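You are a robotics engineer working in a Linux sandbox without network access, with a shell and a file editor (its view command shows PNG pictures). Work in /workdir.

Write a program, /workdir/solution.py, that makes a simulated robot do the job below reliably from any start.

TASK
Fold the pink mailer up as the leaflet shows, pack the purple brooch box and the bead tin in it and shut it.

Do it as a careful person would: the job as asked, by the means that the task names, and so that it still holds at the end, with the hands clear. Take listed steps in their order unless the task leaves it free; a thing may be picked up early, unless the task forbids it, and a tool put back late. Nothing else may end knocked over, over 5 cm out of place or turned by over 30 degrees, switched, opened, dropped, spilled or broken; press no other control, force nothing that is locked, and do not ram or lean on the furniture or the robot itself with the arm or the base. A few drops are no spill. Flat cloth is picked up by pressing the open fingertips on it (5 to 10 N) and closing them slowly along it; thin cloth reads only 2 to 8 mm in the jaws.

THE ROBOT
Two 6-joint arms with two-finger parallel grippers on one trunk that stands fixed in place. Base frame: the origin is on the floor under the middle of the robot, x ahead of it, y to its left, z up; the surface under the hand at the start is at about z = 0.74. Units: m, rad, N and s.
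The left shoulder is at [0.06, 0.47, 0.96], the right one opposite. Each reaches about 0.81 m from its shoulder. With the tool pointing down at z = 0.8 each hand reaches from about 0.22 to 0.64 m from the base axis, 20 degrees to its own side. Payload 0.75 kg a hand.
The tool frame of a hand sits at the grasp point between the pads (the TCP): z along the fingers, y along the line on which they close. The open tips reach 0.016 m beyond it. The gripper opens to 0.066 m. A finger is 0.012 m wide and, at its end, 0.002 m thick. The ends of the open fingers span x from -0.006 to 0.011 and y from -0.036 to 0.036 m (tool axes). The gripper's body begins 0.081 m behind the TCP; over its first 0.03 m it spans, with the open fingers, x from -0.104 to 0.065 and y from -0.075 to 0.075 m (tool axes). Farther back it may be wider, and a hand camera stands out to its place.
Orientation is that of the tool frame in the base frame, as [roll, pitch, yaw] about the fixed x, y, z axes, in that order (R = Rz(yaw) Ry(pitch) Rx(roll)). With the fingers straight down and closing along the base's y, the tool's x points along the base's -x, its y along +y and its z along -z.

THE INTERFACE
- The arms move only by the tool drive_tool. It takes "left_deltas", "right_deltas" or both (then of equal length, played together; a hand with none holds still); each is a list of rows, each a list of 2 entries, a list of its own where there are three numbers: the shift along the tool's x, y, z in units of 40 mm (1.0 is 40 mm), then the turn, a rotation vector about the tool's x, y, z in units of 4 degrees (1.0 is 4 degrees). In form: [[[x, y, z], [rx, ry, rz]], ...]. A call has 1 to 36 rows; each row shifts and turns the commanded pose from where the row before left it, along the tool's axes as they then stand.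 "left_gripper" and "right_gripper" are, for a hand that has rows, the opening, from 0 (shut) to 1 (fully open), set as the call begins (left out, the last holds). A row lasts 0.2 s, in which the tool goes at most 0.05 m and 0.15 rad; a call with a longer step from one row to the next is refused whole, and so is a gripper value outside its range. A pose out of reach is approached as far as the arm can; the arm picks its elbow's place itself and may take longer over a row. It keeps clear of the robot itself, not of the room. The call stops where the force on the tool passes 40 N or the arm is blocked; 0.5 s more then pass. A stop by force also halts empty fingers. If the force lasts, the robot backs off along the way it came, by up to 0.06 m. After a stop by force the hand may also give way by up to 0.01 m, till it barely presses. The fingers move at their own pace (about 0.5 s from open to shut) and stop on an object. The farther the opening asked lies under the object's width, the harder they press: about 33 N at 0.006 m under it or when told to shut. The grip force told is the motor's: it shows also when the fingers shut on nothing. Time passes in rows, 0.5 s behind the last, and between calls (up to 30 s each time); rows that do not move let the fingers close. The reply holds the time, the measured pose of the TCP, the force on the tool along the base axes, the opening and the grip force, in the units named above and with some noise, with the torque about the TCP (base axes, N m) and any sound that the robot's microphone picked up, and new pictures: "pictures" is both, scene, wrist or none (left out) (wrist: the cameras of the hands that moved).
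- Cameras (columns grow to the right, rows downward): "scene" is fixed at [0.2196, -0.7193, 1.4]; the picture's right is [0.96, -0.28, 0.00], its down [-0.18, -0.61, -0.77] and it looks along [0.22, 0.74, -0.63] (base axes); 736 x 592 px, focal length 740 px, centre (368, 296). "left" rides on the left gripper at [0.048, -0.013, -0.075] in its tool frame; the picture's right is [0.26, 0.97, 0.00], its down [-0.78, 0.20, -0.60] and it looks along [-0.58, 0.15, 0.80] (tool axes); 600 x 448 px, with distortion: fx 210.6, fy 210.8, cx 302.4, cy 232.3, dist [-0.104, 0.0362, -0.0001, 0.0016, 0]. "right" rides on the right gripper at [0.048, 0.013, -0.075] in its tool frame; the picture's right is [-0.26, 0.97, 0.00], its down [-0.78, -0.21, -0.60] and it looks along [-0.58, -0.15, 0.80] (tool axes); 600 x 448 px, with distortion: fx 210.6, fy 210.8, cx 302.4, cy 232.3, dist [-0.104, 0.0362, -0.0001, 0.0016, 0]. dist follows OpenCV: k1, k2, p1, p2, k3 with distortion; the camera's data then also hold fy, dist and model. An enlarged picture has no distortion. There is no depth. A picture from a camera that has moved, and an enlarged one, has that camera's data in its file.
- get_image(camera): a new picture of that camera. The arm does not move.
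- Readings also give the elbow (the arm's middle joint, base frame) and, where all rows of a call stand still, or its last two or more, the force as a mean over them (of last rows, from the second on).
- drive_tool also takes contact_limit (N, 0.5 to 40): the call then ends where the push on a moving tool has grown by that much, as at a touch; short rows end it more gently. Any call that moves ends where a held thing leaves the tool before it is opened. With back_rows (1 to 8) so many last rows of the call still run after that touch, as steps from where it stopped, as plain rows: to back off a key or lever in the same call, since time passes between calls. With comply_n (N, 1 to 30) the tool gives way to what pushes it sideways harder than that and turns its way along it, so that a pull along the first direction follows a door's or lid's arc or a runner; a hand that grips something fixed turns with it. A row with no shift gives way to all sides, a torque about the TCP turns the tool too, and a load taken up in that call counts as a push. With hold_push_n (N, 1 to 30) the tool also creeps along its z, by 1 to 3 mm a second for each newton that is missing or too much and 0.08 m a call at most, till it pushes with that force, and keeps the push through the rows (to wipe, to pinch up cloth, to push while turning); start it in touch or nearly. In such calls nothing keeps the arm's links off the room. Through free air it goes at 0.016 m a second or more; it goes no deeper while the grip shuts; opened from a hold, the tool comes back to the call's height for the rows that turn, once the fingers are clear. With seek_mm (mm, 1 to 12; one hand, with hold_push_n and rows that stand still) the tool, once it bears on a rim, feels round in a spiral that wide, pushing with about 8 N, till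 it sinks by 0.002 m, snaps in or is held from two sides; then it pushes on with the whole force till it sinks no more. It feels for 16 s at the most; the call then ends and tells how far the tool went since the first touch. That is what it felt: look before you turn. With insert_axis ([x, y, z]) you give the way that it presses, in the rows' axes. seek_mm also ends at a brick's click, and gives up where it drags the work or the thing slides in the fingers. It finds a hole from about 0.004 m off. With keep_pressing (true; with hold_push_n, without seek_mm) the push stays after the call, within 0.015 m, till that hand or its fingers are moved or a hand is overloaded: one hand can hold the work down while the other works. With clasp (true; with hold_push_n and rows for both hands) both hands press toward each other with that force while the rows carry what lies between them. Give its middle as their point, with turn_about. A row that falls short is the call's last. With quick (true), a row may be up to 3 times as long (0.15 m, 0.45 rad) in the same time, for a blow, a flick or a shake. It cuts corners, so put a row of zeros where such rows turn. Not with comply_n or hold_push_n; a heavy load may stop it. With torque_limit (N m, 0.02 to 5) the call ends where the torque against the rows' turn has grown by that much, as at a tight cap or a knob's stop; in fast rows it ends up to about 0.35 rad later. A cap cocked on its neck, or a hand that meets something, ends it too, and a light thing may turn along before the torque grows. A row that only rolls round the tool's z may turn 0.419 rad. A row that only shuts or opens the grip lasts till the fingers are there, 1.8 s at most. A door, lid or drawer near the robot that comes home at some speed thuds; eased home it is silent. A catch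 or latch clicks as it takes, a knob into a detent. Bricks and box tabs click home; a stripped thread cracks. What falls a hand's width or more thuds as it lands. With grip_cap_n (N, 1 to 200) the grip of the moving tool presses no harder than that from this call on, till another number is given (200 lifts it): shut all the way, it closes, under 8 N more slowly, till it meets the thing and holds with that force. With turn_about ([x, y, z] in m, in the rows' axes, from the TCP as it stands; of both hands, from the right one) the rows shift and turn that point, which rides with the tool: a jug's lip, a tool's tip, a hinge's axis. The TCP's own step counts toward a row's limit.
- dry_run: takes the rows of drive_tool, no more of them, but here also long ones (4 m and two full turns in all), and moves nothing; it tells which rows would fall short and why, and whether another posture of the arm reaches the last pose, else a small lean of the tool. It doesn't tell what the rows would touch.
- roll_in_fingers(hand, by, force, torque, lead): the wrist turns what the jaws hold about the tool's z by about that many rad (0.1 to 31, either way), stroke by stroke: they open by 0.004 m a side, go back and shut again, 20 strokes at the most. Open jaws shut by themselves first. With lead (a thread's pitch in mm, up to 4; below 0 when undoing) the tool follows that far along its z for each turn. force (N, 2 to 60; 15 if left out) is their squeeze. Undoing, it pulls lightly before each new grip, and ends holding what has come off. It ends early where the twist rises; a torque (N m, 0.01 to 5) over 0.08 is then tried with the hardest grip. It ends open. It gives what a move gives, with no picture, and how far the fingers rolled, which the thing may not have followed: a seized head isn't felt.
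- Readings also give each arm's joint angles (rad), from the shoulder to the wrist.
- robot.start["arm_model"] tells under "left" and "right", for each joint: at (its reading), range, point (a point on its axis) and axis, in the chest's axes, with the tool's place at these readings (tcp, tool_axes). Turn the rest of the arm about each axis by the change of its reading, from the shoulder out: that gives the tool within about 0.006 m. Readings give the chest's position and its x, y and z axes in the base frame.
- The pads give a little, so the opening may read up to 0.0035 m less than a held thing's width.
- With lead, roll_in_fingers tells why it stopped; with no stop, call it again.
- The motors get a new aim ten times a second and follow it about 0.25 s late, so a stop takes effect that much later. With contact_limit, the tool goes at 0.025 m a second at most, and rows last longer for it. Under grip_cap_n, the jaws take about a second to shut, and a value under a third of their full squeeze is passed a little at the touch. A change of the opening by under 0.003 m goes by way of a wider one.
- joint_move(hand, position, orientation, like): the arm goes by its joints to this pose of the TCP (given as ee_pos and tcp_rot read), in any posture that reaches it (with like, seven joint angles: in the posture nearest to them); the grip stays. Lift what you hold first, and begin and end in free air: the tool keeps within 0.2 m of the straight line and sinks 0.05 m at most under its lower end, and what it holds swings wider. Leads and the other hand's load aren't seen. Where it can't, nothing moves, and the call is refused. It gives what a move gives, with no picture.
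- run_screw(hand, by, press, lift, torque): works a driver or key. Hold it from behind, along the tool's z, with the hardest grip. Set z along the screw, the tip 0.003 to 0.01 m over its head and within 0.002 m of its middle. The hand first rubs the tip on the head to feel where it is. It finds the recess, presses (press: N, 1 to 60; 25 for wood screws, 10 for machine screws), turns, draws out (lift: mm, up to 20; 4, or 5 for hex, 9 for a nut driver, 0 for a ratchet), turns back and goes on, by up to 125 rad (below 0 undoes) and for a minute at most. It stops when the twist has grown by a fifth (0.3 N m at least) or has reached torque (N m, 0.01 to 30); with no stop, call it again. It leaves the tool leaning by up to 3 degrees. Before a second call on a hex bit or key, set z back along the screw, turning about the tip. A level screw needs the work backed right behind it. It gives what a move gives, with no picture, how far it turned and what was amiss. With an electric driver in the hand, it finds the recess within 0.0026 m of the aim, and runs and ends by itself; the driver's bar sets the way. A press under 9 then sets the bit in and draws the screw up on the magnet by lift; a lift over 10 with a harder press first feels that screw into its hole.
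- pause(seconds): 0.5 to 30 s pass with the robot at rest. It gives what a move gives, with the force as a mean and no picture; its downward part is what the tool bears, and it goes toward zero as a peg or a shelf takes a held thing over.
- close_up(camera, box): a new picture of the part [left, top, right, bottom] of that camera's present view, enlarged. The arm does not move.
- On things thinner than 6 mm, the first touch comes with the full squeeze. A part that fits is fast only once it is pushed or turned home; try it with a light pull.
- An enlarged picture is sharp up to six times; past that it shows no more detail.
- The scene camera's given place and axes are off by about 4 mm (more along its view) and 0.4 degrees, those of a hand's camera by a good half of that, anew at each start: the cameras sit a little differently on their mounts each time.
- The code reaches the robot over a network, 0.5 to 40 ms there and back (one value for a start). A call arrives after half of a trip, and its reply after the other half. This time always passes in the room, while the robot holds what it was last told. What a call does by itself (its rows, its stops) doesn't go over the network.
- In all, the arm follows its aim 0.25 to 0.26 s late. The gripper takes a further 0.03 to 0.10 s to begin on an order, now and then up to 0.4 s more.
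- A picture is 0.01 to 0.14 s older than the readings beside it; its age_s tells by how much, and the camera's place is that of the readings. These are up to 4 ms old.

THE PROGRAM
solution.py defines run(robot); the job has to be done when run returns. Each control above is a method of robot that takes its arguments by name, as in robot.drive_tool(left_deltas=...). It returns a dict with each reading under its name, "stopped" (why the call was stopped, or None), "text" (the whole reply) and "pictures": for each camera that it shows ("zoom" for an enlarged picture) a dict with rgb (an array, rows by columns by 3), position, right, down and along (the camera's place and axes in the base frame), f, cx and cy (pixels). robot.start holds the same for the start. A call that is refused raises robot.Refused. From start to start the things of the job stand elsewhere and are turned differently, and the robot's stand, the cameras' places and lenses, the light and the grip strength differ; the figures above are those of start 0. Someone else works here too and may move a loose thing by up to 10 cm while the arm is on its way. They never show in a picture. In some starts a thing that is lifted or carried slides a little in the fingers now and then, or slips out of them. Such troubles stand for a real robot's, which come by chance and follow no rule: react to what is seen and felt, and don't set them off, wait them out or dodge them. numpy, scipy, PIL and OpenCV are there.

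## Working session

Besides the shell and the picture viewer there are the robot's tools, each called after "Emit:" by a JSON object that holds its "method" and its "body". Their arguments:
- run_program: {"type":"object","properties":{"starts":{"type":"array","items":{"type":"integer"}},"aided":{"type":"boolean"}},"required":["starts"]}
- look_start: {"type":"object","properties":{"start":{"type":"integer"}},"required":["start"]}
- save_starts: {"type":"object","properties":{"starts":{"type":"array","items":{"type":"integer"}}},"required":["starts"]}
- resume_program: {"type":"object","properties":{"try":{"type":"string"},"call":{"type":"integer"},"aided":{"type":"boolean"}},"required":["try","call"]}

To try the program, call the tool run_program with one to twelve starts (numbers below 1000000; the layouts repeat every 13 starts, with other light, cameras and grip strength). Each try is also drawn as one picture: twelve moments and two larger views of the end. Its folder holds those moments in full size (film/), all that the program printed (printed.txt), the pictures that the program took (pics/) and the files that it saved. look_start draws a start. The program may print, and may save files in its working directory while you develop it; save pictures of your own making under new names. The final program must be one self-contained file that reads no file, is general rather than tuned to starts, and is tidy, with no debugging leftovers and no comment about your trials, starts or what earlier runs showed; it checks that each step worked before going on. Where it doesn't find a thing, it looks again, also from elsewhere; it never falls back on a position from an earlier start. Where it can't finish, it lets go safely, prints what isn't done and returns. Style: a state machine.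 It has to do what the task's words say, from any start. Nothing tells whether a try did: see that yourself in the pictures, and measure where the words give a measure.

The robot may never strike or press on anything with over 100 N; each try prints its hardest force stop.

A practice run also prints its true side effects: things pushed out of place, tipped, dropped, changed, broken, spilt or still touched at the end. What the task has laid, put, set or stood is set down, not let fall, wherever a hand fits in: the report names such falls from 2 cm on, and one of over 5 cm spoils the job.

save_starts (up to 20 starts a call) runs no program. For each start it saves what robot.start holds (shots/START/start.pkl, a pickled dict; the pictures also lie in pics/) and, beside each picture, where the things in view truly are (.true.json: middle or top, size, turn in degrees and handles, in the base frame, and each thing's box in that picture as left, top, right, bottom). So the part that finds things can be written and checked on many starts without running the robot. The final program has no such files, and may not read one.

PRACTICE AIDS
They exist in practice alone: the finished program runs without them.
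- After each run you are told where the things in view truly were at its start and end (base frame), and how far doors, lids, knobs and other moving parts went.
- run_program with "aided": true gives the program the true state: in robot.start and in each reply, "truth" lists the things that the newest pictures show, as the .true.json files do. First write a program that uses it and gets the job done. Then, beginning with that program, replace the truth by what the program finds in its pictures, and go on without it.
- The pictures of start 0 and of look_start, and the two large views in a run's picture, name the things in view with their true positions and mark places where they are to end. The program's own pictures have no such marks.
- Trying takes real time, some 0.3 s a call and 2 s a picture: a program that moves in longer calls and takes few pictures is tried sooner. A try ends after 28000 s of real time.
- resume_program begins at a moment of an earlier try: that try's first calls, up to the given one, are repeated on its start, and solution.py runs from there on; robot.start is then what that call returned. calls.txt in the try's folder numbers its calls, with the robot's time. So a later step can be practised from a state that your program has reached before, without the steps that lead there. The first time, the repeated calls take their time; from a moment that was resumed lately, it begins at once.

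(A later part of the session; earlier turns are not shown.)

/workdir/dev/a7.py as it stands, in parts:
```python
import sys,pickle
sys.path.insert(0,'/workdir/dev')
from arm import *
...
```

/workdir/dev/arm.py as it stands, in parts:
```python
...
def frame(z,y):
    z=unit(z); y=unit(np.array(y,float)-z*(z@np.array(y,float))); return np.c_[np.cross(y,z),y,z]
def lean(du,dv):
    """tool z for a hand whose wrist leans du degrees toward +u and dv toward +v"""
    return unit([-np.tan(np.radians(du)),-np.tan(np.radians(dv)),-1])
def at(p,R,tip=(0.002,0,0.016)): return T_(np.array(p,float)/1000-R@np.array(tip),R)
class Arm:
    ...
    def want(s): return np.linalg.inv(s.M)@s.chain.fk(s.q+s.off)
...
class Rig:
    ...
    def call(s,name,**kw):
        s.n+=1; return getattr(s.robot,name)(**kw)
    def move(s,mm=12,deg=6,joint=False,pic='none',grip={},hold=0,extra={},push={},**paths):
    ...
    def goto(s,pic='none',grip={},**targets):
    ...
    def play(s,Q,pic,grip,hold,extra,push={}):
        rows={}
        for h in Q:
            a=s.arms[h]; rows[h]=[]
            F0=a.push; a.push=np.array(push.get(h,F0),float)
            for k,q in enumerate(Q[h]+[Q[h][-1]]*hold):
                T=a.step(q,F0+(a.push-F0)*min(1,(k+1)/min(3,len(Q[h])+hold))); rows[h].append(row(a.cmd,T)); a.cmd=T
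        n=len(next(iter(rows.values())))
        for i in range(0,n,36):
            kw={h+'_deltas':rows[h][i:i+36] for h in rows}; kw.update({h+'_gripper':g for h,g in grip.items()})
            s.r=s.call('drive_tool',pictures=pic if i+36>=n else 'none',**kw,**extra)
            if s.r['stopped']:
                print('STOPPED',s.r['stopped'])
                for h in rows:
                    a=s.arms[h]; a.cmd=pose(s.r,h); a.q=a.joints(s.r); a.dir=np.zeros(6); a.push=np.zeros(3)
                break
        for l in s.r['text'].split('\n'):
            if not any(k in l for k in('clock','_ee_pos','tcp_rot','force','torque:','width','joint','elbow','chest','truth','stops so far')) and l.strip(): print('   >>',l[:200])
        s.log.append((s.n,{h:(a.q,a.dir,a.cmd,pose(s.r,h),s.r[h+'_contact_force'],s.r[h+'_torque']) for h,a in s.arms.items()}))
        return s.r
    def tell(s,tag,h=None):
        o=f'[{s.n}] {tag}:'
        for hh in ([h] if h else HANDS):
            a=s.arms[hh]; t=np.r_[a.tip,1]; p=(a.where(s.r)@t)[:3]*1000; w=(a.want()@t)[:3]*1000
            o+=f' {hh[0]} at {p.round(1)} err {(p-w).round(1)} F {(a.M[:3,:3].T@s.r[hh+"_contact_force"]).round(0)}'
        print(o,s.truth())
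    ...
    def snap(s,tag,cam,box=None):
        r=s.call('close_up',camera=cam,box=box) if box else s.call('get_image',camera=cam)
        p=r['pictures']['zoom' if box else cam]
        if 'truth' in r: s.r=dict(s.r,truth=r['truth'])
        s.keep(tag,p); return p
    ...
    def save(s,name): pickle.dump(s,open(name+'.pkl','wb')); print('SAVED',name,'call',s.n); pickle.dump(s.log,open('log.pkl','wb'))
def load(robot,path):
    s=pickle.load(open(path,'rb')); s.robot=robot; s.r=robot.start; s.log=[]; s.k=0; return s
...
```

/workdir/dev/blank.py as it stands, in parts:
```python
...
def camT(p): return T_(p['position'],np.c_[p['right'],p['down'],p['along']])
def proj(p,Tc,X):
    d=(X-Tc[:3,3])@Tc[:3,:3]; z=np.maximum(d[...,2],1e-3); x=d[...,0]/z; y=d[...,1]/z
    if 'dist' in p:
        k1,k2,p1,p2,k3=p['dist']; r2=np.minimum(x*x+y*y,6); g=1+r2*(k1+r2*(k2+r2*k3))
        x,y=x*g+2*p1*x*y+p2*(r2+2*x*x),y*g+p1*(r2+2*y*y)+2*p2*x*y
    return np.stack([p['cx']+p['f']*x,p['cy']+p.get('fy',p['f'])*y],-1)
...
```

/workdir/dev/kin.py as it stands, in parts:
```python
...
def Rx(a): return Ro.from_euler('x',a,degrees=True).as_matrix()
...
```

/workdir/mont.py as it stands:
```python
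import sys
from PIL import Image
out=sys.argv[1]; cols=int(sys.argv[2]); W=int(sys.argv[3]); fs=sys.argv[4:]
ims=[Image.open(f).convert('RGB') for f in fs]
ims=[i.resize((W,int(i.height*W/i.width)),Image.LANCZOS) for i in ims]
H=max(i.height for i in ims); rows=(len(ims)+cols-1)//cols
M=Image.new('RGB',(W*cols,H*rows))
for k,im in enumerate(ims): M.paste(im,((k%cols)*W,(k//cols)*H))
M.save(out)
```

Emit:
{"method": "run_program", "body": {"starts": [11], "aided": true}}

```text
start 11: the program ran to its end; ended at 41 s after 36 calls; force stops 0; side effects: order box is still touched; picture: runs/008_start11/film.png
truly, at the start (base frame, m): pink mailer middle [0.304, 0.0, 0.741], turned -88.0 degrees; purple brooch box middle [0.402, 0.331, 0.749], turned -103.0 degrees; pink mailer inside top [0.308, 0.001, 0.743], turned -88.0 degrees; bead tin middle [0.474, -0.226, 0.748], turned 56.0 degrees; pink mailer right outer wall middle [0.31, -0.128, 0.741], turned to 0.0 degrees (shut 90.0, open 0.0); pink mailer right wall top middle [0.311, -0.162, 0.741], turned to 0.0 degrees (shut 90.0, open 0.0); pink mailer right back ear middle [0.4, -0.118, 0.741], turned to 0.0 degrees (shut 90.0, open 0.0); pink mailer right inner wall middle [0.313, -0.196, 0.741], turned to 0.0 degrees (shut 90.0, open 0.0); pink mailer right front ear middle [0.219, -0.126, 0.741], turned to -0.0 degrees (shut 90.0, open 0.0); pink mailer left back ear middle [0.39, 0.126, 0.741], turned to 0.0 degrees (shut 90.0, open 0.0); pink mailer left inner wall middle [0.296, 0.196, 0.741], turned to 0.0 degrees (shut 90.0, open 0.0); pink mailer left wall top middle [0.297, 0.163, 0.741], turned to 0.0 degrees (shut 90.0, open 0.0); pink mailer back wall middle [0.397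, 0.004, 0.741], turned to -0.0 degrees (shut 90.0, open 0.0); pink mailer left outer wall middle [0.299, 0.129, 0.741], turned to 0.0 degrees (shut 90.0, open 0.0); pink mailer right lid wing middle [0.493, -0.101, 0.741], turned to 0.0 degrees (shut 90.0, open 0.0); pink mailer front wall middle [0.213, -0.004, 0.741], turned to 0.0 degrees (shut 90.0, open 0.0)
truly, at the end (base frame, m): pink mailer middle [0.307, 0.002, 0.741], turned -88.0 degrees; purple brooch box middle [0.402, 0.331, 0.749], turned -103.0 degrees; pink mailer inside top [0.311, 0.002, 0.743], turned -88.0 degrees; bead tin middle [0.474, -0.226, 0.748], turned 56.0 degrees; pink mailer right outer wall middle [0.311, -0.127, 0.741], turned to 0.0 degrees (shut 90.0, open 0.0); pink mailer left lid wing middle [0.487, 0.118, 0.742], turned to -0.0 degrees (shut 90.0, open 0.0); pink mailer right wall top middle [0.312, -0.161, 0.742], turned to -0.0 degrees (shut 90.0, open 0.0); pink mailer right back ear middle [0.402, -0.117, 0.742], turned to 0.0 degrees (shut 90.0, open 0.0); pink mailer right front ear middle [0.22, -0.123, 0.742], turned to 0.0 degrees (shut 90.0, open 0.0); pink mailer back wall middle [0.399, 0.005, 0.741], turned to 0.0 degrees (shut 90.0, open 0.0); pink mailer front wall middle [0.215, -0.001, 0.742], turned to 0.0 degrees (shut 90.0, open 0.0); pink mailer right inner wall middle [0.313, -0.194, 0.742], turned to -0.0 degrees (shut 90.0, open 0.0); pink mailer left back ear middle [0.393, 0.128, 0.742], turned to -0.0 degrees (shut 90.0, open 0.0); pink mailer lid middle [0.489, 0.008, 0.742], turned to -0.0 degrees (shut 90.0, open 0.0); pink mailer tuck flap middle [0.576, 0.011, 0.742], turned to -0.0 degrees (shut 90.0, open 0.0); pink mailer right lid wing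 middle [0.494, -0.101, 0.742], turned to 0.0 degrees (shut 90.0, open 0.0)
truly, parts that move: pink mailer right outer wall turns from 90 (shut) to 0 (open) degrees: 0 at the start, 0 to 0 on the way, 0 at the end; pink mailer right wall top turns from 90 (shut) to 0 (open) degrees: 0 at the start, 0 to 0 on the way, -0 at the end; pink mailer right back ear turns from 90 (shut) to 0 (open) degrees: 0 at the start, 0 to 0 on the way, 0 at the end; pink mailer right inner wall turns from 90 (shut) to 0 (open) degrees: 0 at the start, 0 to 0 on the way, -0 at the end; pink mailer right front ear turns from 90 (shut) to 0 (open) degrees: -0 at the start, -0 to -0 on the way, 0 at the end; pink mailer left back ear turns from 90 (shut) to 0 (open) degrees: 0 at the start, 0 to 0 on the way, -0 at the end; pink mailer left inner wall turns from 90 (shut) to 0 (open) degrees: 0 at the start, 0 to 5.7 on the way, 0.3 at the end; pink mailer left wall top turns from 90 (shut) to 0 (open) degrees: 0 at the start, 0 to 6.1 on the way, 0.1 at the end
[3] hold: r at [59.8  1.3  5.8] err [-0.2  1.3 -0.2] F [ 6. -4. 25.]  M=[0.306, 0.002, 0.741],-88.0,0
SAVED a call 3
[6] side down: l at [-231.2    0.4    1.2] err [-0.2 -0.6  1.2] F [-1. -1. 10.]  M=[0.306, 0.002, 0.741],-88.0,0
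[8] closed: l at [-233.5    0.6    0.2] err [-2.5 -0.4  0.2] F [-3. -1. 13.]  M=[0.306, 0.002, 0.741],-88.0,0
[10] up: l at [-230.6    1.    22.3] err [-1.8 -0.   1.3] F [-6. -3. -9.]  M=[0.306, 0.002, 0.741],-88.0,0 liw=6 lwt=6 low=4
[12] off: l at [-244.8    2.    23.1] err [2.2 1.  2.1] F [ 6.  6. -6.]  M=[0.306, 0.002, 0.741],-88.0,0
[14] off: l at [-245.9    1.2   61.3] err [1.1 0.2 1.3] F [ 0. -1. -8.]  M=[0.306, 0.002, 0.741],-88.0,0
[17] ear down: l at [-157.7   85.1    1.5] err [ 0.3 -0.9  1.5] F [-3. -2.  9.]  M=[0.306, 0.002, 0.741],-88.0,0
[19] closed: l at [-159.5   85.1    0.7] err [-1.5 -0.9  0.7] F [-7. -5. 10.]  M=[0.306, 0.002, 0.741],-88.0,0
[21] up: l at [-143.5   85.3   30.5] err [ 7.7 -0.7  3.5] F [ 1.  1. -7.]  M=[0.307, 0.002, 0.741],-88.0,0
[23] off: l at [-171.8   88.4   29.8] err [2.2 2.4 2.8] F [ 6.  6. -6.]  M=[0.307, 0.002, 0.741],-88.0,0
[25] off: l at [-173.2   86.3   61.4] err [0.8 0.3 1.4] F [ 0. -0. -7.]  M=[0.307, 0.002, 0.741],-88.0,0
[28] wing down: l at [-143.9  195.     2.7] err [ 1.1 -2.   2.7] F [-10. -14.  11.]  M=[0.307, 0.002, 0.741],-88.0,0
[30] closed: l at [-144.3  196.3    0.1] err [ 0.7 -0.7  0.1] F [-5. -7.  7.]  M=[0.307, 0.002, 0.741],-88.0,0
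[32] up: l at [-127.2  193.6   31.4] err [11.4 -3.4  4.4] F [ 1.  0. -8.]  M=[0.307, 0.002, 0.741],-88.0,0
[34] off: l at [-159.1  198.8   28.3] err [1.9 1.8 1.3] F [ 9. 14. -7.]  M=[0.307, 0.002, 0.741],-88.0,0
[36] off: l at [-159.7  197.3   59.6] err [ 1.3  0.3 -0.4] F [ 2.  2. -7.]  M=[0.307, 0.002, 0.741],-88.0,0
SAVED b call 36
```

```bash
cd /workdir; cd runs/008_start11; python3 /workdir/mont.py /workdir/v/a.png 3 520 s001.png s002.png s003.png s005.png s006.png s009.png
```

```text
(no output)
```

View /workdir/v/a.png

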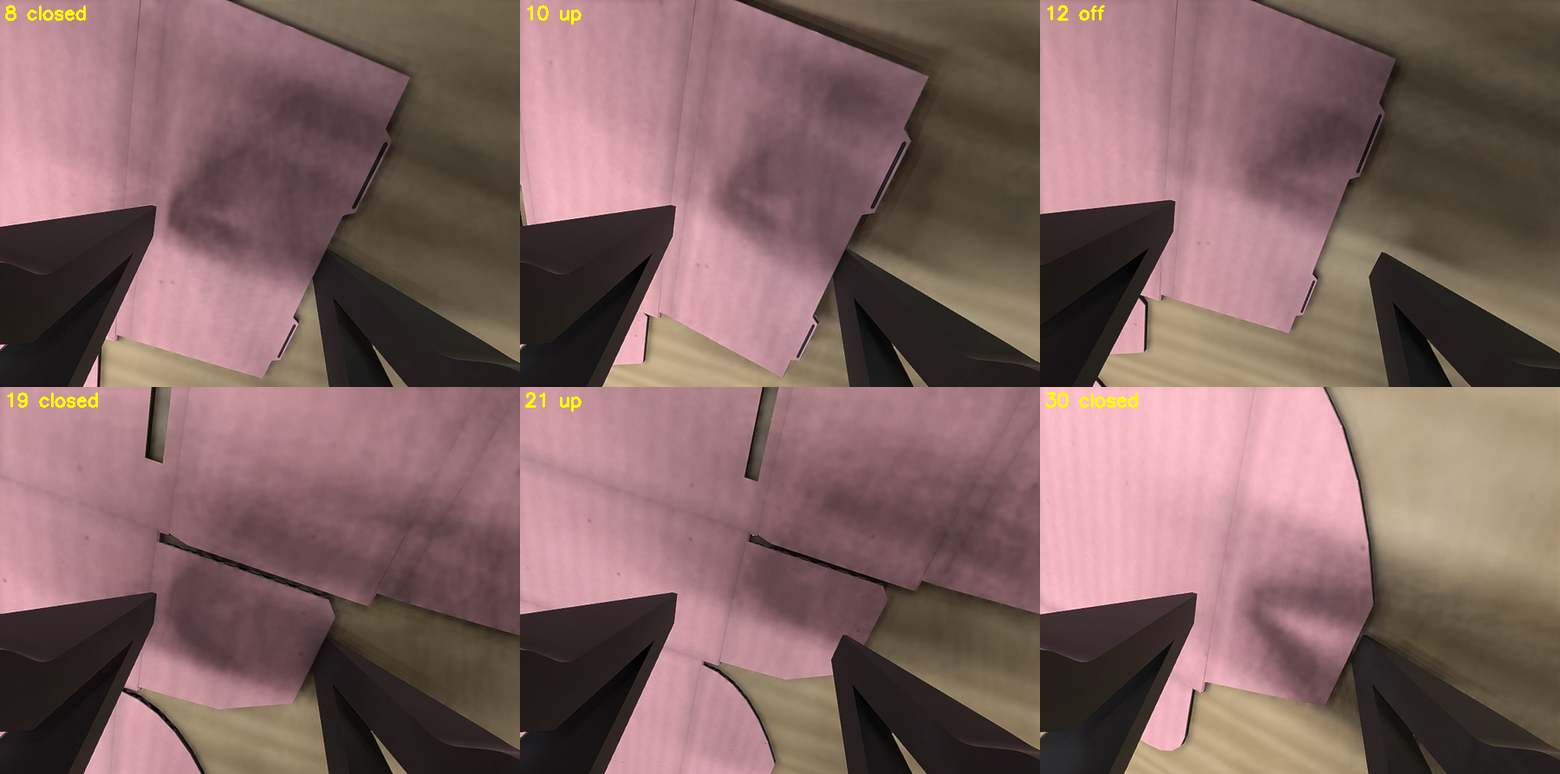

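```bash
cd /workdir; cat > dev/a8.py <<'EOF'
import sys,pickle,cv2
sys.path.insert(0,'/workdir/dev')
from blank import *
res=0.0025
Y,X=np.meshgrid(np.arange(0.62,-0.55,-res),np.arange(0.95,0.0,-res))
ims=[]
for s in (0,1,2,3,5,6,7,8,9,10,11,12):
    st=pickle.load(open(f'/workdir/shots/{s}/start.pkl','rb')); p=st['pictures']['scene']
    uv=proj(p,camT(p),np.stack([X,Y,X*0+0.74],-1)).astype('f4')
    im=cv2.remap(p['rgb'],uv[...,0],uv[...,1],cv2.INTER_LINEAR)
    for x in np.arange(0.1,0.95,0.1):
        r=int((0.95-x)/res); im[r,::3]=(0,255,255); cv2.putText(im,f'{x:.1f}',(0,r),0,0.4,(0,255,255))
    for y in np.arange(-0.4,0.61,0.2): im[::3,int((0.62-y)/res)]=(0,255,255) if abs(y)>1e-6 else (255,255,0)
    cv2.putText(im,str(s),(400,30),0,1,(255,255,0),2); ims.append(im)
cv2.imwrite('/workdir/v/a.png',np.vstack([np.hstack(ims[i:i+4]) for i in (0,4,8)])[...,::-1])
EOF
python3 dev/a8.py
```

```text
(no output)
```

View /workdir/v/a.png

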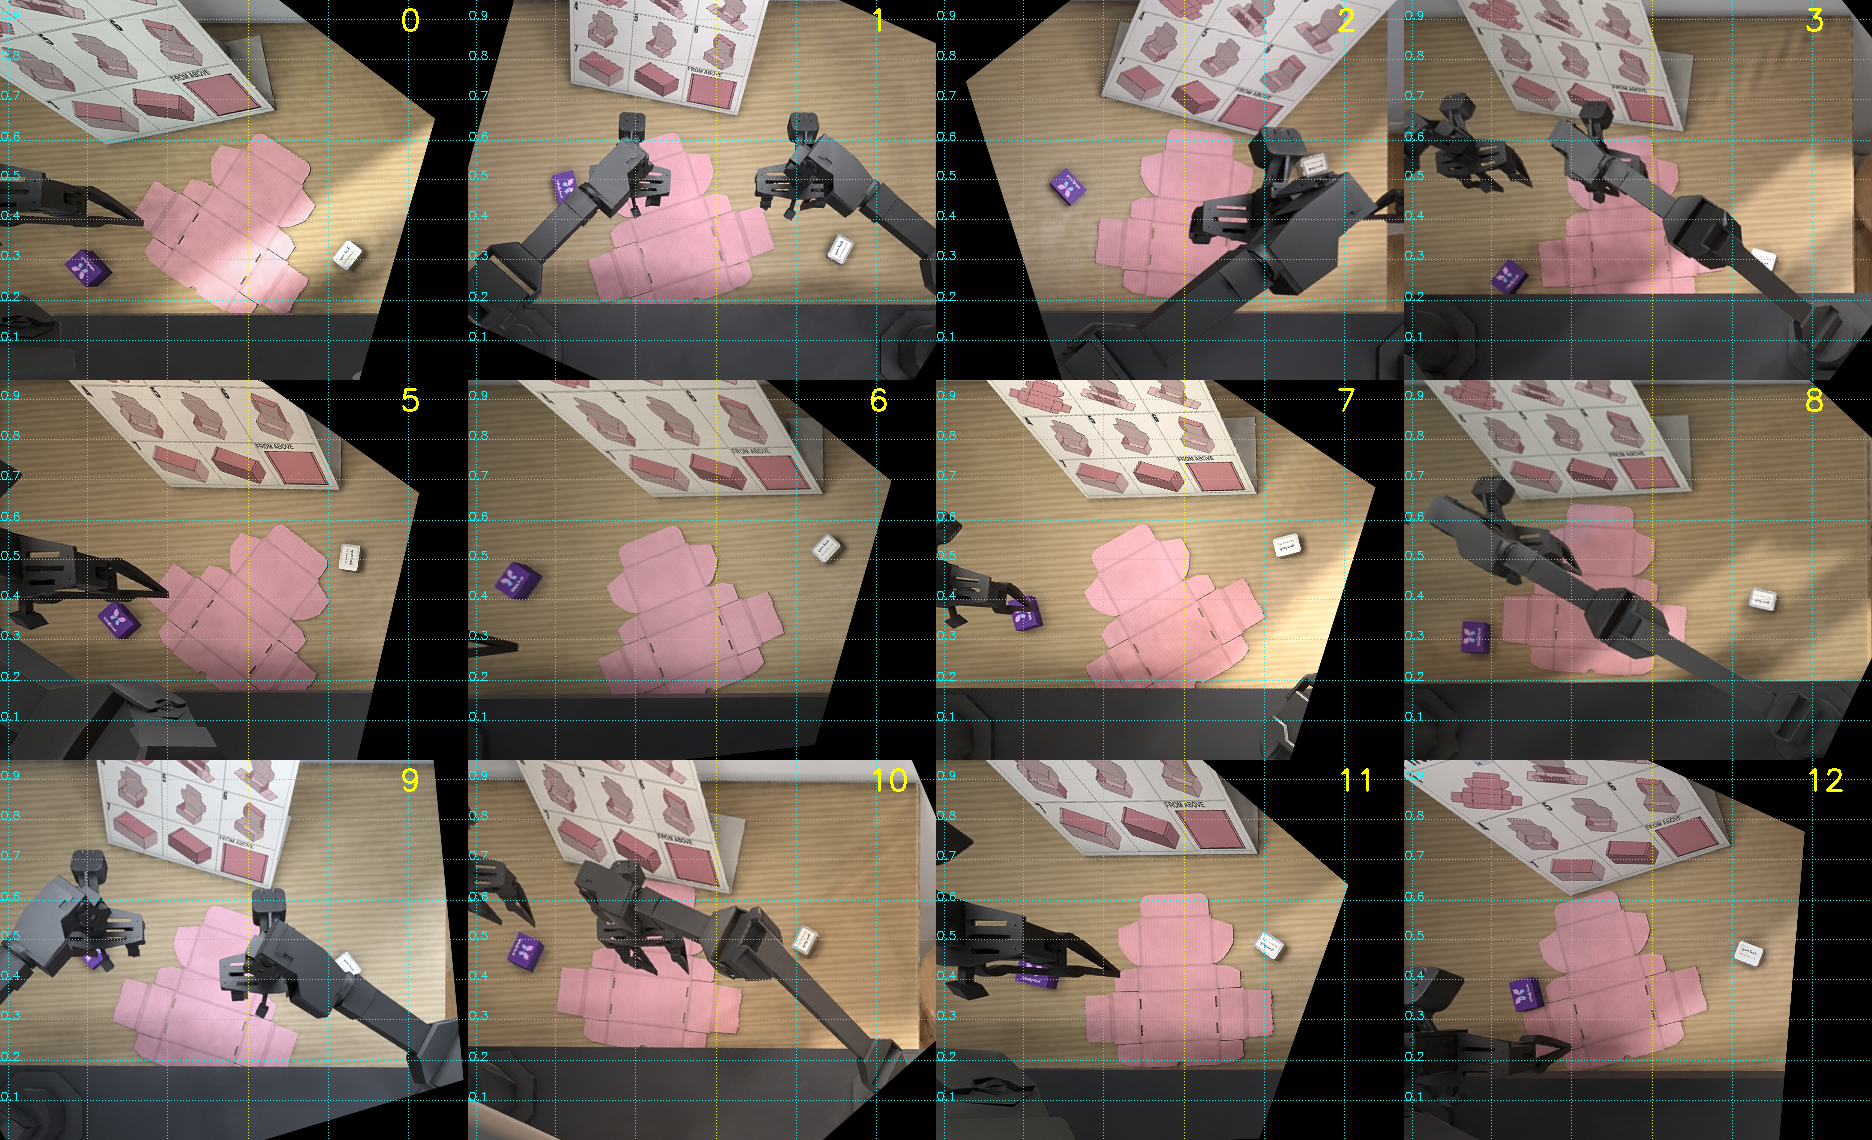

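```bash
cd /workdir; cat > solution.py <<'EOF'
import sys
sys.path.insert(0,'/workdir/dev')
from arm import *
def run(robot):
    g=load(robot,'/workdir/runs/008_start11/a.pkl'); h='left'
    a=g.arms[h]; n=np.array([-1,0,0.])
    R=frame(lean(-10,0),n); a.tip=(0.002,0.033,0.016); P=lambda u,z: at([-u,1,z],R,a.tip)
    g.goto(left=P(232,40),grip={h:1})
    g.move(left=P(231,8)); g.move(mm=3,left=P(231,0.5)); g.tell('down',h)
    box=[130,20,450,290]
    g.move(left=P(231,0.5),grip={h:0.76},hold=1); g.snap('closed',h,box); g.tell('closed',h)
    def pt(al):
        al=np.radians(al); return P(231-127+61*np.cos(al)+7*np.cos(2*al)+59*np.cos(3*al),0.5+61*np.sin(al)+7*np.sin(2*al)+59*np.sin(3*al))
    g.move(mm=4,left=[pt(x) for x in range(1,11)],push={h:-3*n}); g.snap('10',h,box); g.tell('up',h)
    g.save('a')
    for k in (15,20,25):
        g.move(mm=4,left=[pt(x) for x in range(k-4,k+1)]); g.snap(str(k),h); g.tell('up',h)
    g.move(left=P(220,88),push={h:0*n}); g.snap('off',h); g.tell('off',h)
    g.move(left=P(260,60),grip={h:1}); g.snap('off',h); g.tell('off',h)
    g.call('pause',seconds=10);g.snap('off',h); g.tell('off',h)
    # wing pinch
    R=frame(lean(-10,0),[0,1,0]); a.tip=(0.002,0,0.016); P=lambda u,v,z: at([u,v,z],R)
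    g.move(left=[at([-220,50,130],frame(lean(-10,0),[-1,1,0])),P(-134,196,40),P(-134,196,8)]); g.move(mm=3,left=P(-134,196,1)); g.tell('wing down',h)
    g.move(left=P(-134,196,1),grip={h:0.6},hold=2); g.snap('pinch',h); g.tell('pinch',h); print(g.r['left_width'],g.r['left_gripper_force'])
    for al in (10,20,35,50):
        c,s=np.cos(np.radians(al)),np.sin(np.radians(al))
        g.move(mm=5,left=at([-134,61.5+134.5*c,1+134.5*s],Rx(al)@R)); g.snap(f'pinch {al}',h); g.tell('lift',h); print(g.r['left_width'])
    g.move(left=a.want(),grip={h:1},hold=2); g.snap('open',h); g.tell('open',h)
    g.save('b')
EOF
```

```text
(no output)
```

Emit:
{"method": "resume_program", "body": {"try": "008_start11", "call": 3, "aided": true}}

```text
start 11: the program ran to its end; ended at 56 s after 33 calls; force stops 0; side effects: order box is still touched; picture: runs/009_start11/film.png
truly, at the start (base frame, m): pink mailer middle [0.304, 0.0, 0.741], turned -88.0 degrees; purple brooch box middle [0.402, 0.331, 0.749], turned -103.0 degrees; pink mailer inside top [0.308, 0.001, 0.743], turned -88.0 degrees; bead tin middle [0.474, -0.226, 0.748], turned 56.0 degrees; pink mailer right outer wall middle [0.31, -0.128, 0.741], turned to 0.0 degrees (shut 90.0, open 0.0); pink mailer right wall top middle [0.311, -0.162, 0.741], turned to 0.0 degrees (shut 90.0, open 0.0); pink mailer right back ear middle [0.4, -0.118, 0.741], turned to 0.0 degrees (shut 90.0, open 0.0); pink mailer right inner wall middle [0.313, -0.196, 0.741], turned to 0.0 degrees (shut 90.0, open 0.0); pink mailer right front ear middle [0.219, -0.126, 0.741], turned to -0.0 degrees (shut 90.0, open 0.0); pink mailer left back ear middle [0.39, 0.126, 0.741], turned to 0.0 degrees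 (shut 90.0, open 0.0); pink mailer left inner wall middle [0.296, 0.196, 0.741], turned to 0.0 degrees (shut 90.0, open 0.0); pink mailer left wall top middle [0.297, 0.163, 0.741], turned to 0.0 degrees (shut 90.0, open 0.0); pink mailer back wall middle [0.397, 0.004, 0.741], turned to -0.0 degrees (shut 90.0, open 0.0); pink mailer left outer wall middle [0.299, 0.129, 0.741], turned to 0.0 degrees (shut 90.0, open 0.0); pink mailer right lid wing middle [0.493, -0.101, 0.741], turned to 0.0 degrees (shut 90.0, open 0.0); pink mailer front wall middle [0.213, -0.004, 0.741], turned to 0.0 degrees (shut 90.0, open 0.0)
truly, at the end (base frame, m): pink mailer middle [0.306, 0.003, 0.741], turned -88.0 degrees; purple brooch box middle [0.402, 0.331, 0.749], turned -103.0 degrees; pink mailer inside top [0.31, 0.003, 0.743], turned -88.0 degrees; bead tin middle [0.474, -0.226, 0.748], turned 56.0 degrees; pink mailer right outer wall middle [0.311, -0.126, 0.742], turned to 0.1 degrees (shut 90.0, open 0.0); pink mailer right wall top middle [0.313, -0.16, 0.742], turned to -0.0 degrees (shut 90.0, open 0.0); pink mailer right back ear middle [0.402, -0.116, 0.742], turned to 0.1 degrees (shut 90.0, open 0.0); pink mailer right front ear middle [0.221, -0.123, 0.742], turned to 0.0 degrees (shut 90.0, open 0.0); pink mailer back wall middle [0.398, 0.006, 0.742], turned to 0.1 degrees (shut 90.0, open 0.0); pink mailer front wall middle [0.215, -0.001, 0.742], turned to 0.1 degrees (shut 90.0, open 0.0); pink mailer left back ear middle [0.392, 0.128, 0.742], turned to 0.0 degrees (shut 90.0, open 0.0); pink mailer right inner wall middle [0.314, -0.193, 0.742], turned to -0.0 degrees (shut 90.0, open 0.0); pink mailer left lid wing middle [0.486, 0.119, 0.742],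 turned to -0.3 degrees (shut 90.0, open 0.0); pink mailer left outer wall middle [0.301, 0.131, 0.742], turned to 0.3 degrees (shut 90.0, open 0.0); pink mailer left wall top middle [0.3, 0.165, 0.742], turned to -0.2 degrees (shut 90.0, open 0.0); pink mailer lid middle [0.489, 0.01, 0.742], turned to -0.1 degrees (shut 90.0, open 0.0)
truly, parts that move: pink mailer right outer wall turns from 90 (shut) to 0 (open) degrees: 0 at the start, 0 to 0.1 on the way, 0.1 at the end; pink mailer right wall top turns from 90 (shut) to 0 (open) degrees: 0 at the start, 0 to 0 on the way, -0 at the end; pink mailer right back ear turns from 90 (shut) to 0 (open) degrees: 0 at the start, 0 to 0.1 on the way, 0.1 at the end; pink mailer right inner wall turns from 90 (shut) to 0 (open) degrees: 0 at the start, 0 to 0 on the way, -0 at the end; pink mailer right front ear turns from 90 (shut) to 0 (open) degrees: -0 at the start, -0 to -0 on the way, 0 at the end; pink mailer left back ear turns from 90 (shut) to 0 (open) degrees: 0 at the start, 0 to 0 on the way, 0 at the end; pink mailer left inner wall turns from 90 (shut) to 0 (open) degrees: 0 at the start, -0.1 to 0 on the way, -0.1 at the end; pink mailer left wall top turns from 90 (shut) to 0 (open) degrees: 0 at the start, -0.2 to 0 on the way, -0.2 at the end
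[6] down: l at [-231.2    0.2    1.2] err [-0.2 -0.8  0.7] F [-1. -1. 10.]  M=[0.306, 0.002, 0.741],-88.0,0
[8] closed: l at [-234.7    1.3   -0.1] err [-3.7  0.3 -0.6] F [-3.  2. 10.]  M=[0.306, 0.002, 0.741],-88.0,0
[10] up: l at [-216.2    2.1   46.2] err [5.5 1.1 3.2] F [-0.  1. -8.]  M=[0.306, 0.002, 0.741],-88.0,0 low=1
SAVED a call 10
[12] up: l at [-205.7    1.    64.8] err [ 5.  -0.   3.3] F [-0.  0. -7.]  M=[0.306, 0.002, 0.741],-88.0,0 low=1
[14] up: l at [-192.3    2.4   79.9] err [3.9 1.4 3. ] F [-1.  0. -7.]  M=[0.306, 0.002, 0.741],-88.0,0 low=1
[16] up: l at [-173.7    2.1   90.3] err [5.4 1.1 1.6] F [-8. -6.  0.]  M=[0.306, 0.002, 0.741],-88.0,0 low=1
[18] off: l at [-218.     2.6   89.9] err [2.  1.6 1.9] F [ 8.  7. -4.]  M=[0.306, 0.002, 0.741],-88.0,0 low=1
[20] off: l at [-258.6    2.5   61.8] err [1.4 1.5 1.8] F [ 2.  2. -1.]  M=[0.306, 0.002, 0.741],-88.0,0 low=1
[22] off: l at [-258.6    2.5   61.8] err [1.4 1.5 1.8] F [ 2.  2. -1.]  M=[0.306, 0.002, 0.741],-88.0,0 low=1
[24] wing down: l at [-135.1  194.2    3.4] err [-1.1 -1.8  2.4] F [ -9. -12.  14.]  M=[0.306, 0.002, 0.741],-88.0,0
[26] pinch: l at [-135.3  199.4    4.6] err [-1.3  3.4  3.6] F [-4. -3. 12.]  M=[0.306, 0.002, 0.741],-88.0,0
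0.041 3.9
[28] lift: l at [-131.7  193.9   25.8] err [ 2.3 -0.   1.5] F [10. 12. -6.]  M=[0.306, 0.002, 0.741],-88.0,0
0.0398
[30] lift: l at [-131.5  188.1   48.8] err [2.5 0.2 1.8] F [ 9. 12. -5.]  M=[0.306, 0.002, 0.741],-88.0,0
0.0398
[32] lift: l at [-133.7  171.1   81.3] err [ 0.3 -0.5  3.2] F [ 9.  7. -7.]  M=[0.306, 0.002, 0.741],-88.0,0
0.0398
[34] lift: l at [-133.2  149.5  106.4] err [0.8 1.5 2.4] F [ 9.  6. -6.]  M=[0.306, 0.003, 0.741],-88.0,0
0.0398
[36] open: l at [-133.8  149.5  107.4] err [0.2 1.5 3.3] F [ 9.  6. -6.]  M=[0.306, 0.003, 0.741],-88.0,0
SAVED b call 36
```

```bash
cd /workdir; cd runs/009_start11; python3 /workdir/mont.py /workdir/v/a.png 3 600 s001.png s002.png s009.png; cat calls.txt | head -8
```

```text
1 4.6 s drive_tool
2 6.1 s drive_tool
3 7.2 s drive_tool
4 9.9 s drive_tool
5 11.0 s drive_tool
6 12.1 s drive_tool
7 13.2 s drive_tool
8 13.2 s close_up
```

View /workdir/v/a.png

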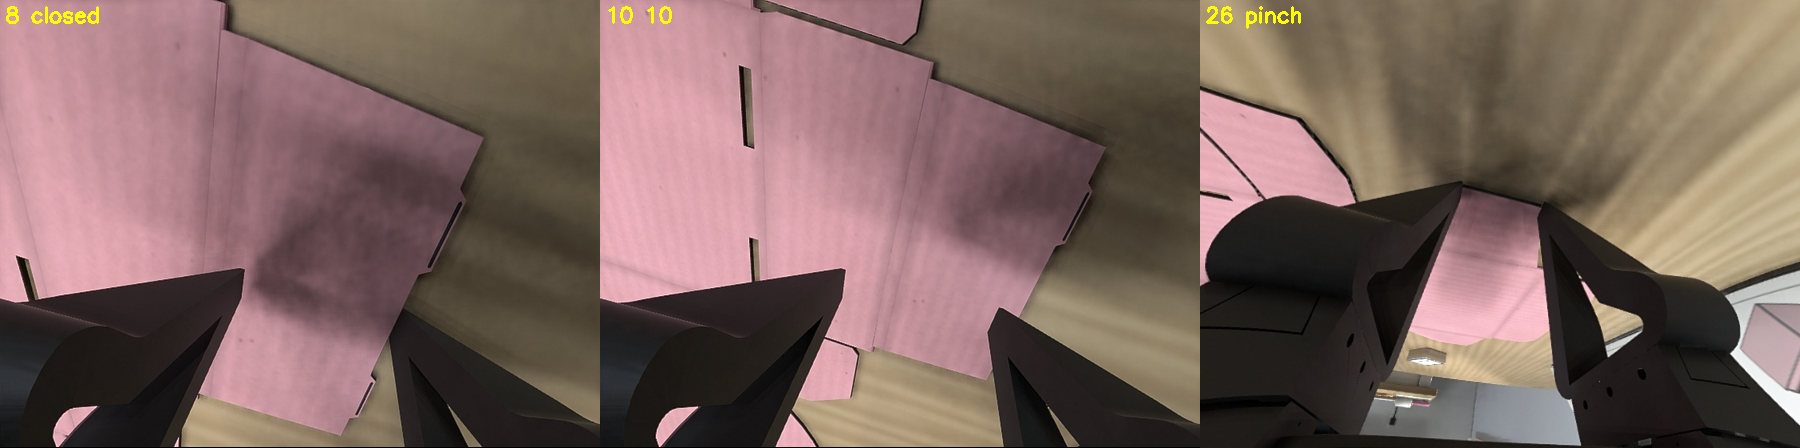

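```bash
cd /workdir; cat > solution.py <<'EOF'
import sys
sys.path.insert(0,'/workdir/dev')
from arm import *
def run(robot):
    g=load(robot,'/workdir/runs/008_start11/a.pkl'); h='left'
    a=g.arms[h]; n=np.array([-1,0,0.])
    def W(): print('      width',g.r['left_width'],'grip',g.r['left_gripper_force'],'clock',g.r['clock'])
    for tag,e,v,cap,H in (('side',227,1,3,(10,25,45,65)),('ear',154.5,86,3,(10,20,30,40)),('wing',141,197,2,(10,25,40))):
        R=frame(lean(-8,0),n); a.tip=(0.002,0.033,0.016); P=lambda u,z: at([-u,v,z],R,a.tip)
        g.move(left=[P(e+5,100),P(e+4,8)],grip={h:1}); g.move(mm=3,left=P(e+4,0.7)); g.tell(tag+' down',h)
        g.move(left=P(e+4,0.7),grip={h:0},hold=2,extra=dict(grip_cap_n=cap)); g.snap('closed',h); g.tell('closed',h); W()
        for z in H:
            g.move(mm=3,left=P(e+4,z),push={h:-2*n}); g.snap(str(z),h); g.tell('up',h); W()
        g.move(left=P(e+4,z),push={h:0*n},grip={h:1},hold=2,extra=dict(grip_cap_n=200)); g.snap('off',h); g.tell('off',h)
        g.move(left=[P(e+14,z),P(e+14,100)]); g.snap('off',h); g.tell('off',h)
    g.save('b')
EOF
```

```text
(no output)
```

Emit:
{"method": "resume_program", "body": {"try": "008_start11", "call": 3, "aided": true}}

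```text
start 11: the program ran to its end; ended at 68 s after 46 calls; force stops 0; side effects: order box is still touched; picture: runs/010_start11/film.png
truly, at the start (base frame, m): pink mailer middle [0.304, 0.0, 0.741], turned -88.0 degrees; purple brooch box middle [0.402, 0.331, 0.749], turned -103.0 degrees; pink mailer inside top [0.308, 0.001, 0.743], turned -88.0 degrees; bead tin middle [0.474, -0.226, 0.748], turned 56.0 degrees; pink mailer right outer wall middle [0.31, -0.128, 0.741], turned to 0.0 degrees (shut 90.0, open 0.0); pink mailer right wall top middle [0.311, -0.162, 0.741], turned to 0.0 degrees (shut 90.0, open 0.0); pink mailer right back ear middle [0.4, -0.118, 0.741], turned to 0.0 degrees (shut 90.0, open 0.0); pink mailer right inner wall middle [0.313, -0.196, 0.741], turned to 0.0 degrees (shut 90.0, open 0.0); pink mailer right front ear middle [0.219, -0.126, 0.741], turned to -0.0 degrees (shut 90.0, open 0.0); pink mailer left back ear middle [0.39, 0.126, 0.741], turned to 0.0 degrees (shut 90.0, open 0.0); pink mailer left inner wall middle [0.296, 0.196, 0.741], turned to 0.0 degrees (shut 90.0, open 0.0); pink mailer left wall top middle [0.297, 0.163, 0.741], turned to 0.0 degrees (shut 90.0, open 0.0); pink mailer back wall middle [0.397, 0.004, 0.741], turned to -0.0 degrees (shut 90.0, open 0.0); pink mailer left outer wall middle [0.299, 0.129, 0.741], turned to 0.0 degrees (shut 90.0, open 0.0); pink mailer right lid wing middle [0.493, -0.101, 0.741], turned to 0.0 degrees (shut 90.0, open 0.0); pink mailer front wall middle [0.213, -0.004, 0.741], turned to 0.0 degrees (shut 90.0, open 0.0)
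truly, at the end (base frame, m): pink mailer middle [0.306, 0.002, 0.741], turned -88.0 degrees; purple brooch box middle [0.402, 0.331, 0.749], turned -103.0 degrees; pink mailer inside top [0.31, 0.003, 0.743], turned -88.0 degrees; bead tin middle [0.474, -0.226, 0.748], turned 56.0 degrees; pink mailer right outer wall middle [0.312, -0.127, 0.742], turned to 0.0 degrees (shut 90.0, open 0.0); pink mailer right wall top middle [0.313, -0.16, 0.742], turned to -0.0 degrees (shut 90.0, open 0.0); pink mailer right back ear middle [0.402, -0.116, 0.742], turned to 0.0 degrees (shut 90.0, open 0.0); pink mailer right front ear middle [0.221, -0.124, 0.742], turned to 0.0 degrees (shut 90.0, open 0.0); pink mailer back wall middle [0.399, 0.006, 0.741], turned to 0.0 degrees (shut 90.0, open 0.0); pink mailer front wall middle [0.215, -0.001, 0.742], turned to 0.0 degrees (shut 90.0, open 0.0); pink mailer left lid wing middle [0.486, 0.119, 0.742], turned to 0.2 degrees (shut 90.0, open 0.0); pink mailer right inner wall middle [0.314, -0.194, 0.742], turned to -0.0 degrees (shut 90.0, open 0.0); pink mailer left back ear middle [0.392, 0.128, 0.742], turned to 0.0 degrees (shut 90.0, open 0.0); pink mailer lid middle [0.489, 0.01, 0.742], turned to -0.0 degrees (shut 90.0, open 0.0); pink mailer tuck flap middle [0.575, 0.013, 0.742], turned to 0.0 degrees (shut 90.0, open 0.0); pink mailer right lid wing middle [0.494, -0.1, 0.742], turned to 0.0 degrees (shut 90.0, open 0.0)
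truly, parts that move: pink mailer right outer wall turns from 90 (shut) to 0 (open) degrees: 0 at the start, 0 to 0 on the way, 0 at the end; pink mailer right wall top turns from 90 (shut) to 0 (open) degrees: 0 at the start, 0 to 0 on the way, -0 at the end; pink mailer right back ear turns from 90 (shut) to 0 (open) degrees: 0 at the start, 0 to 0 on the way, 0 at the end; pink mailer right inner wall turns from 90 (shut) to 0 (open) degrees: 0 at the start, 0 to 0 on the way, -0 at the end; pink mailer right front ear turns from 90 (shut) to 0 (open) degrees: -0 at the start, -0 to -0 on the way, 0 at the end; pink mailer left back ear turns from 90 (shut) to 0 (open) degrees: 0 at the start, 0 to 0 on the way, 0 at the end; pink mailer left inner wall turns from 90 (shut) to 0 (open) degrees: 0 at the start, 0 to 6.1 on the way, -0 at the end; pink mailer left wall top turns from 90 (shut) to 0 (open) degrees: 0 at the start, -0.2 to 6.6 on the way, -0.2 at the end
ock 22.7
[13] up: l at [-225.5    1.6   48.5] err [5.5 0.6 3.5] F [ 2.  2. -6.]  M=[0.306, 0.002, 0.741],-88.0,0
      width 0.0219 grip 0.0 clock 24.9
[15] up: l at [-226.7    1.3   68.1] err [4.3 0.3 3.1] F [ 1. -0. -8.]  M=[0.306, 0.002, 0.741],-88.0,0
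      width 0.0003 grip 16.7 clock 26.9
[17] off: l at [-228.3    2.    69.4] err [2.7 1.  4.4] F [ 5.  4. -7.]  M=[0.306, 0.002, 0.741],-88.0,0
[19] off: l at [-240.2    0.9  101.1] err [ 0.8 -0.1  1.1] F [ 2.  1. -7.]  M=[0.306, 0.002, 0.741],-88.0,0
[21] ear down: l at [-160.6   85.     1.5] err [-2.1 -1.   0.8] F [-4. -2.  9.]  M=[0.306, 0.002, 0.741],-88.0,0
[23] closed: l at [-162.5   85.4    1.2] err [-4.  -0.6  0.5] F [-9. -7. 13.]  M=[0.306, 0.002, 0.741],-88.0,0
      width 0.0604 grip 2.9 clock 40.5
[25] up: l at [-156.    83.6   11.5] err [ 2.5 -2.4  1.5] F [ 0.  0. -7.]  M=[0.306, 0.002, 0.741],-88.0,0
      width 0.0465 grip 0.0 clock 41.9
[27] up: l at [-154.8   84.3   22.5] err [ 3.7 -1.7  2.5] F [ 4.  4. -7.]  M=[0.306, 0.002, 0.741],-88.0,0
      width 0.0256 grip 0.1 clock 43.3
[29] up: l at [-153.2   84.3   33.8] err [ 5.3 -1.7  3.8] F [ 3.  3. -7.]  M=[0.306, 0.002, 0.741],-88.0,0
      width 0.0004 grip 11.9 clock 44.7
[31] up: l at [-152.3   85.    44.7] err [ 6.2 -1.   4.7] F [ 2.  3. -7.]  M=[0.306, 0.002, 0.741],-88.0,0
      width 0.0004 grip 11.5 clock 46.1
[33] off: l at [-156.6   86.4   45.2] err [1.9 0.4 5.2] F [-0. -1. -5.]  M=[0.306, 0.002, 0.741],-88.0,0
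[35] off: l at [-169.2   84.8   99.2] err [-0.7 -1.2 -0.8] F [ 0.  1. -7.]  M=[0.306, 0.002, 0.741],-88.0,0
[37] wing down: l at [-144.2  197.1    1.8] err [0.8 0.1 1.1] F [ 5.  8. 10.]  M=[0.306, 0.002, 0.741],-88.0,0
[39] closed: l at [-148.2  197.6    0.9] err [-3.2  0.6  0.2] F [ 1.  1. 11.]  M=[0.306, 0.002, 0.741],-88.0,0
      width 0.0537 grip 1.7 clock 60.1
[41] up: l at [-138.   192.    12.7] err [ 7.  -5.   2.7] F [ 8. 11. -6.]  M=[0.306, 0.002, 0.741],-88.0,0
      width 0.0369 grip 0.2 clock 61.7
[43] up: l at [-137.   193.    28.3] err [ 8.  -4.   3.3] F [ 7.  8. -7.]  M=[0.306, 0.002, 0.741],-88.0,0
      width 0.0102 grip 0.1 clock 63.6
[45] up: l at [-136.4  193.6   42.5] err [ 8.6 -3.4  2.5] F [ 5.  6. -7.]  M=[0.306, 0.002, 0.741],-88.0,0
      width 0.0003 grip 15.8 clock 65.1
[47] off: l at [-142.9  197.4   43.4] err [2.1 0.4 3.4] F [ 3.  4. -5.]  M=[0.306, 0.002, 0.741],-88.0,0
[49] off: l at [-156.   195.6   99.8] err [-1.  -1.4 -0.2] F [ 1.  2. -7.]  M=[0.306, 0.002, 0.741],-88.0,0
SAVED b call 49
```

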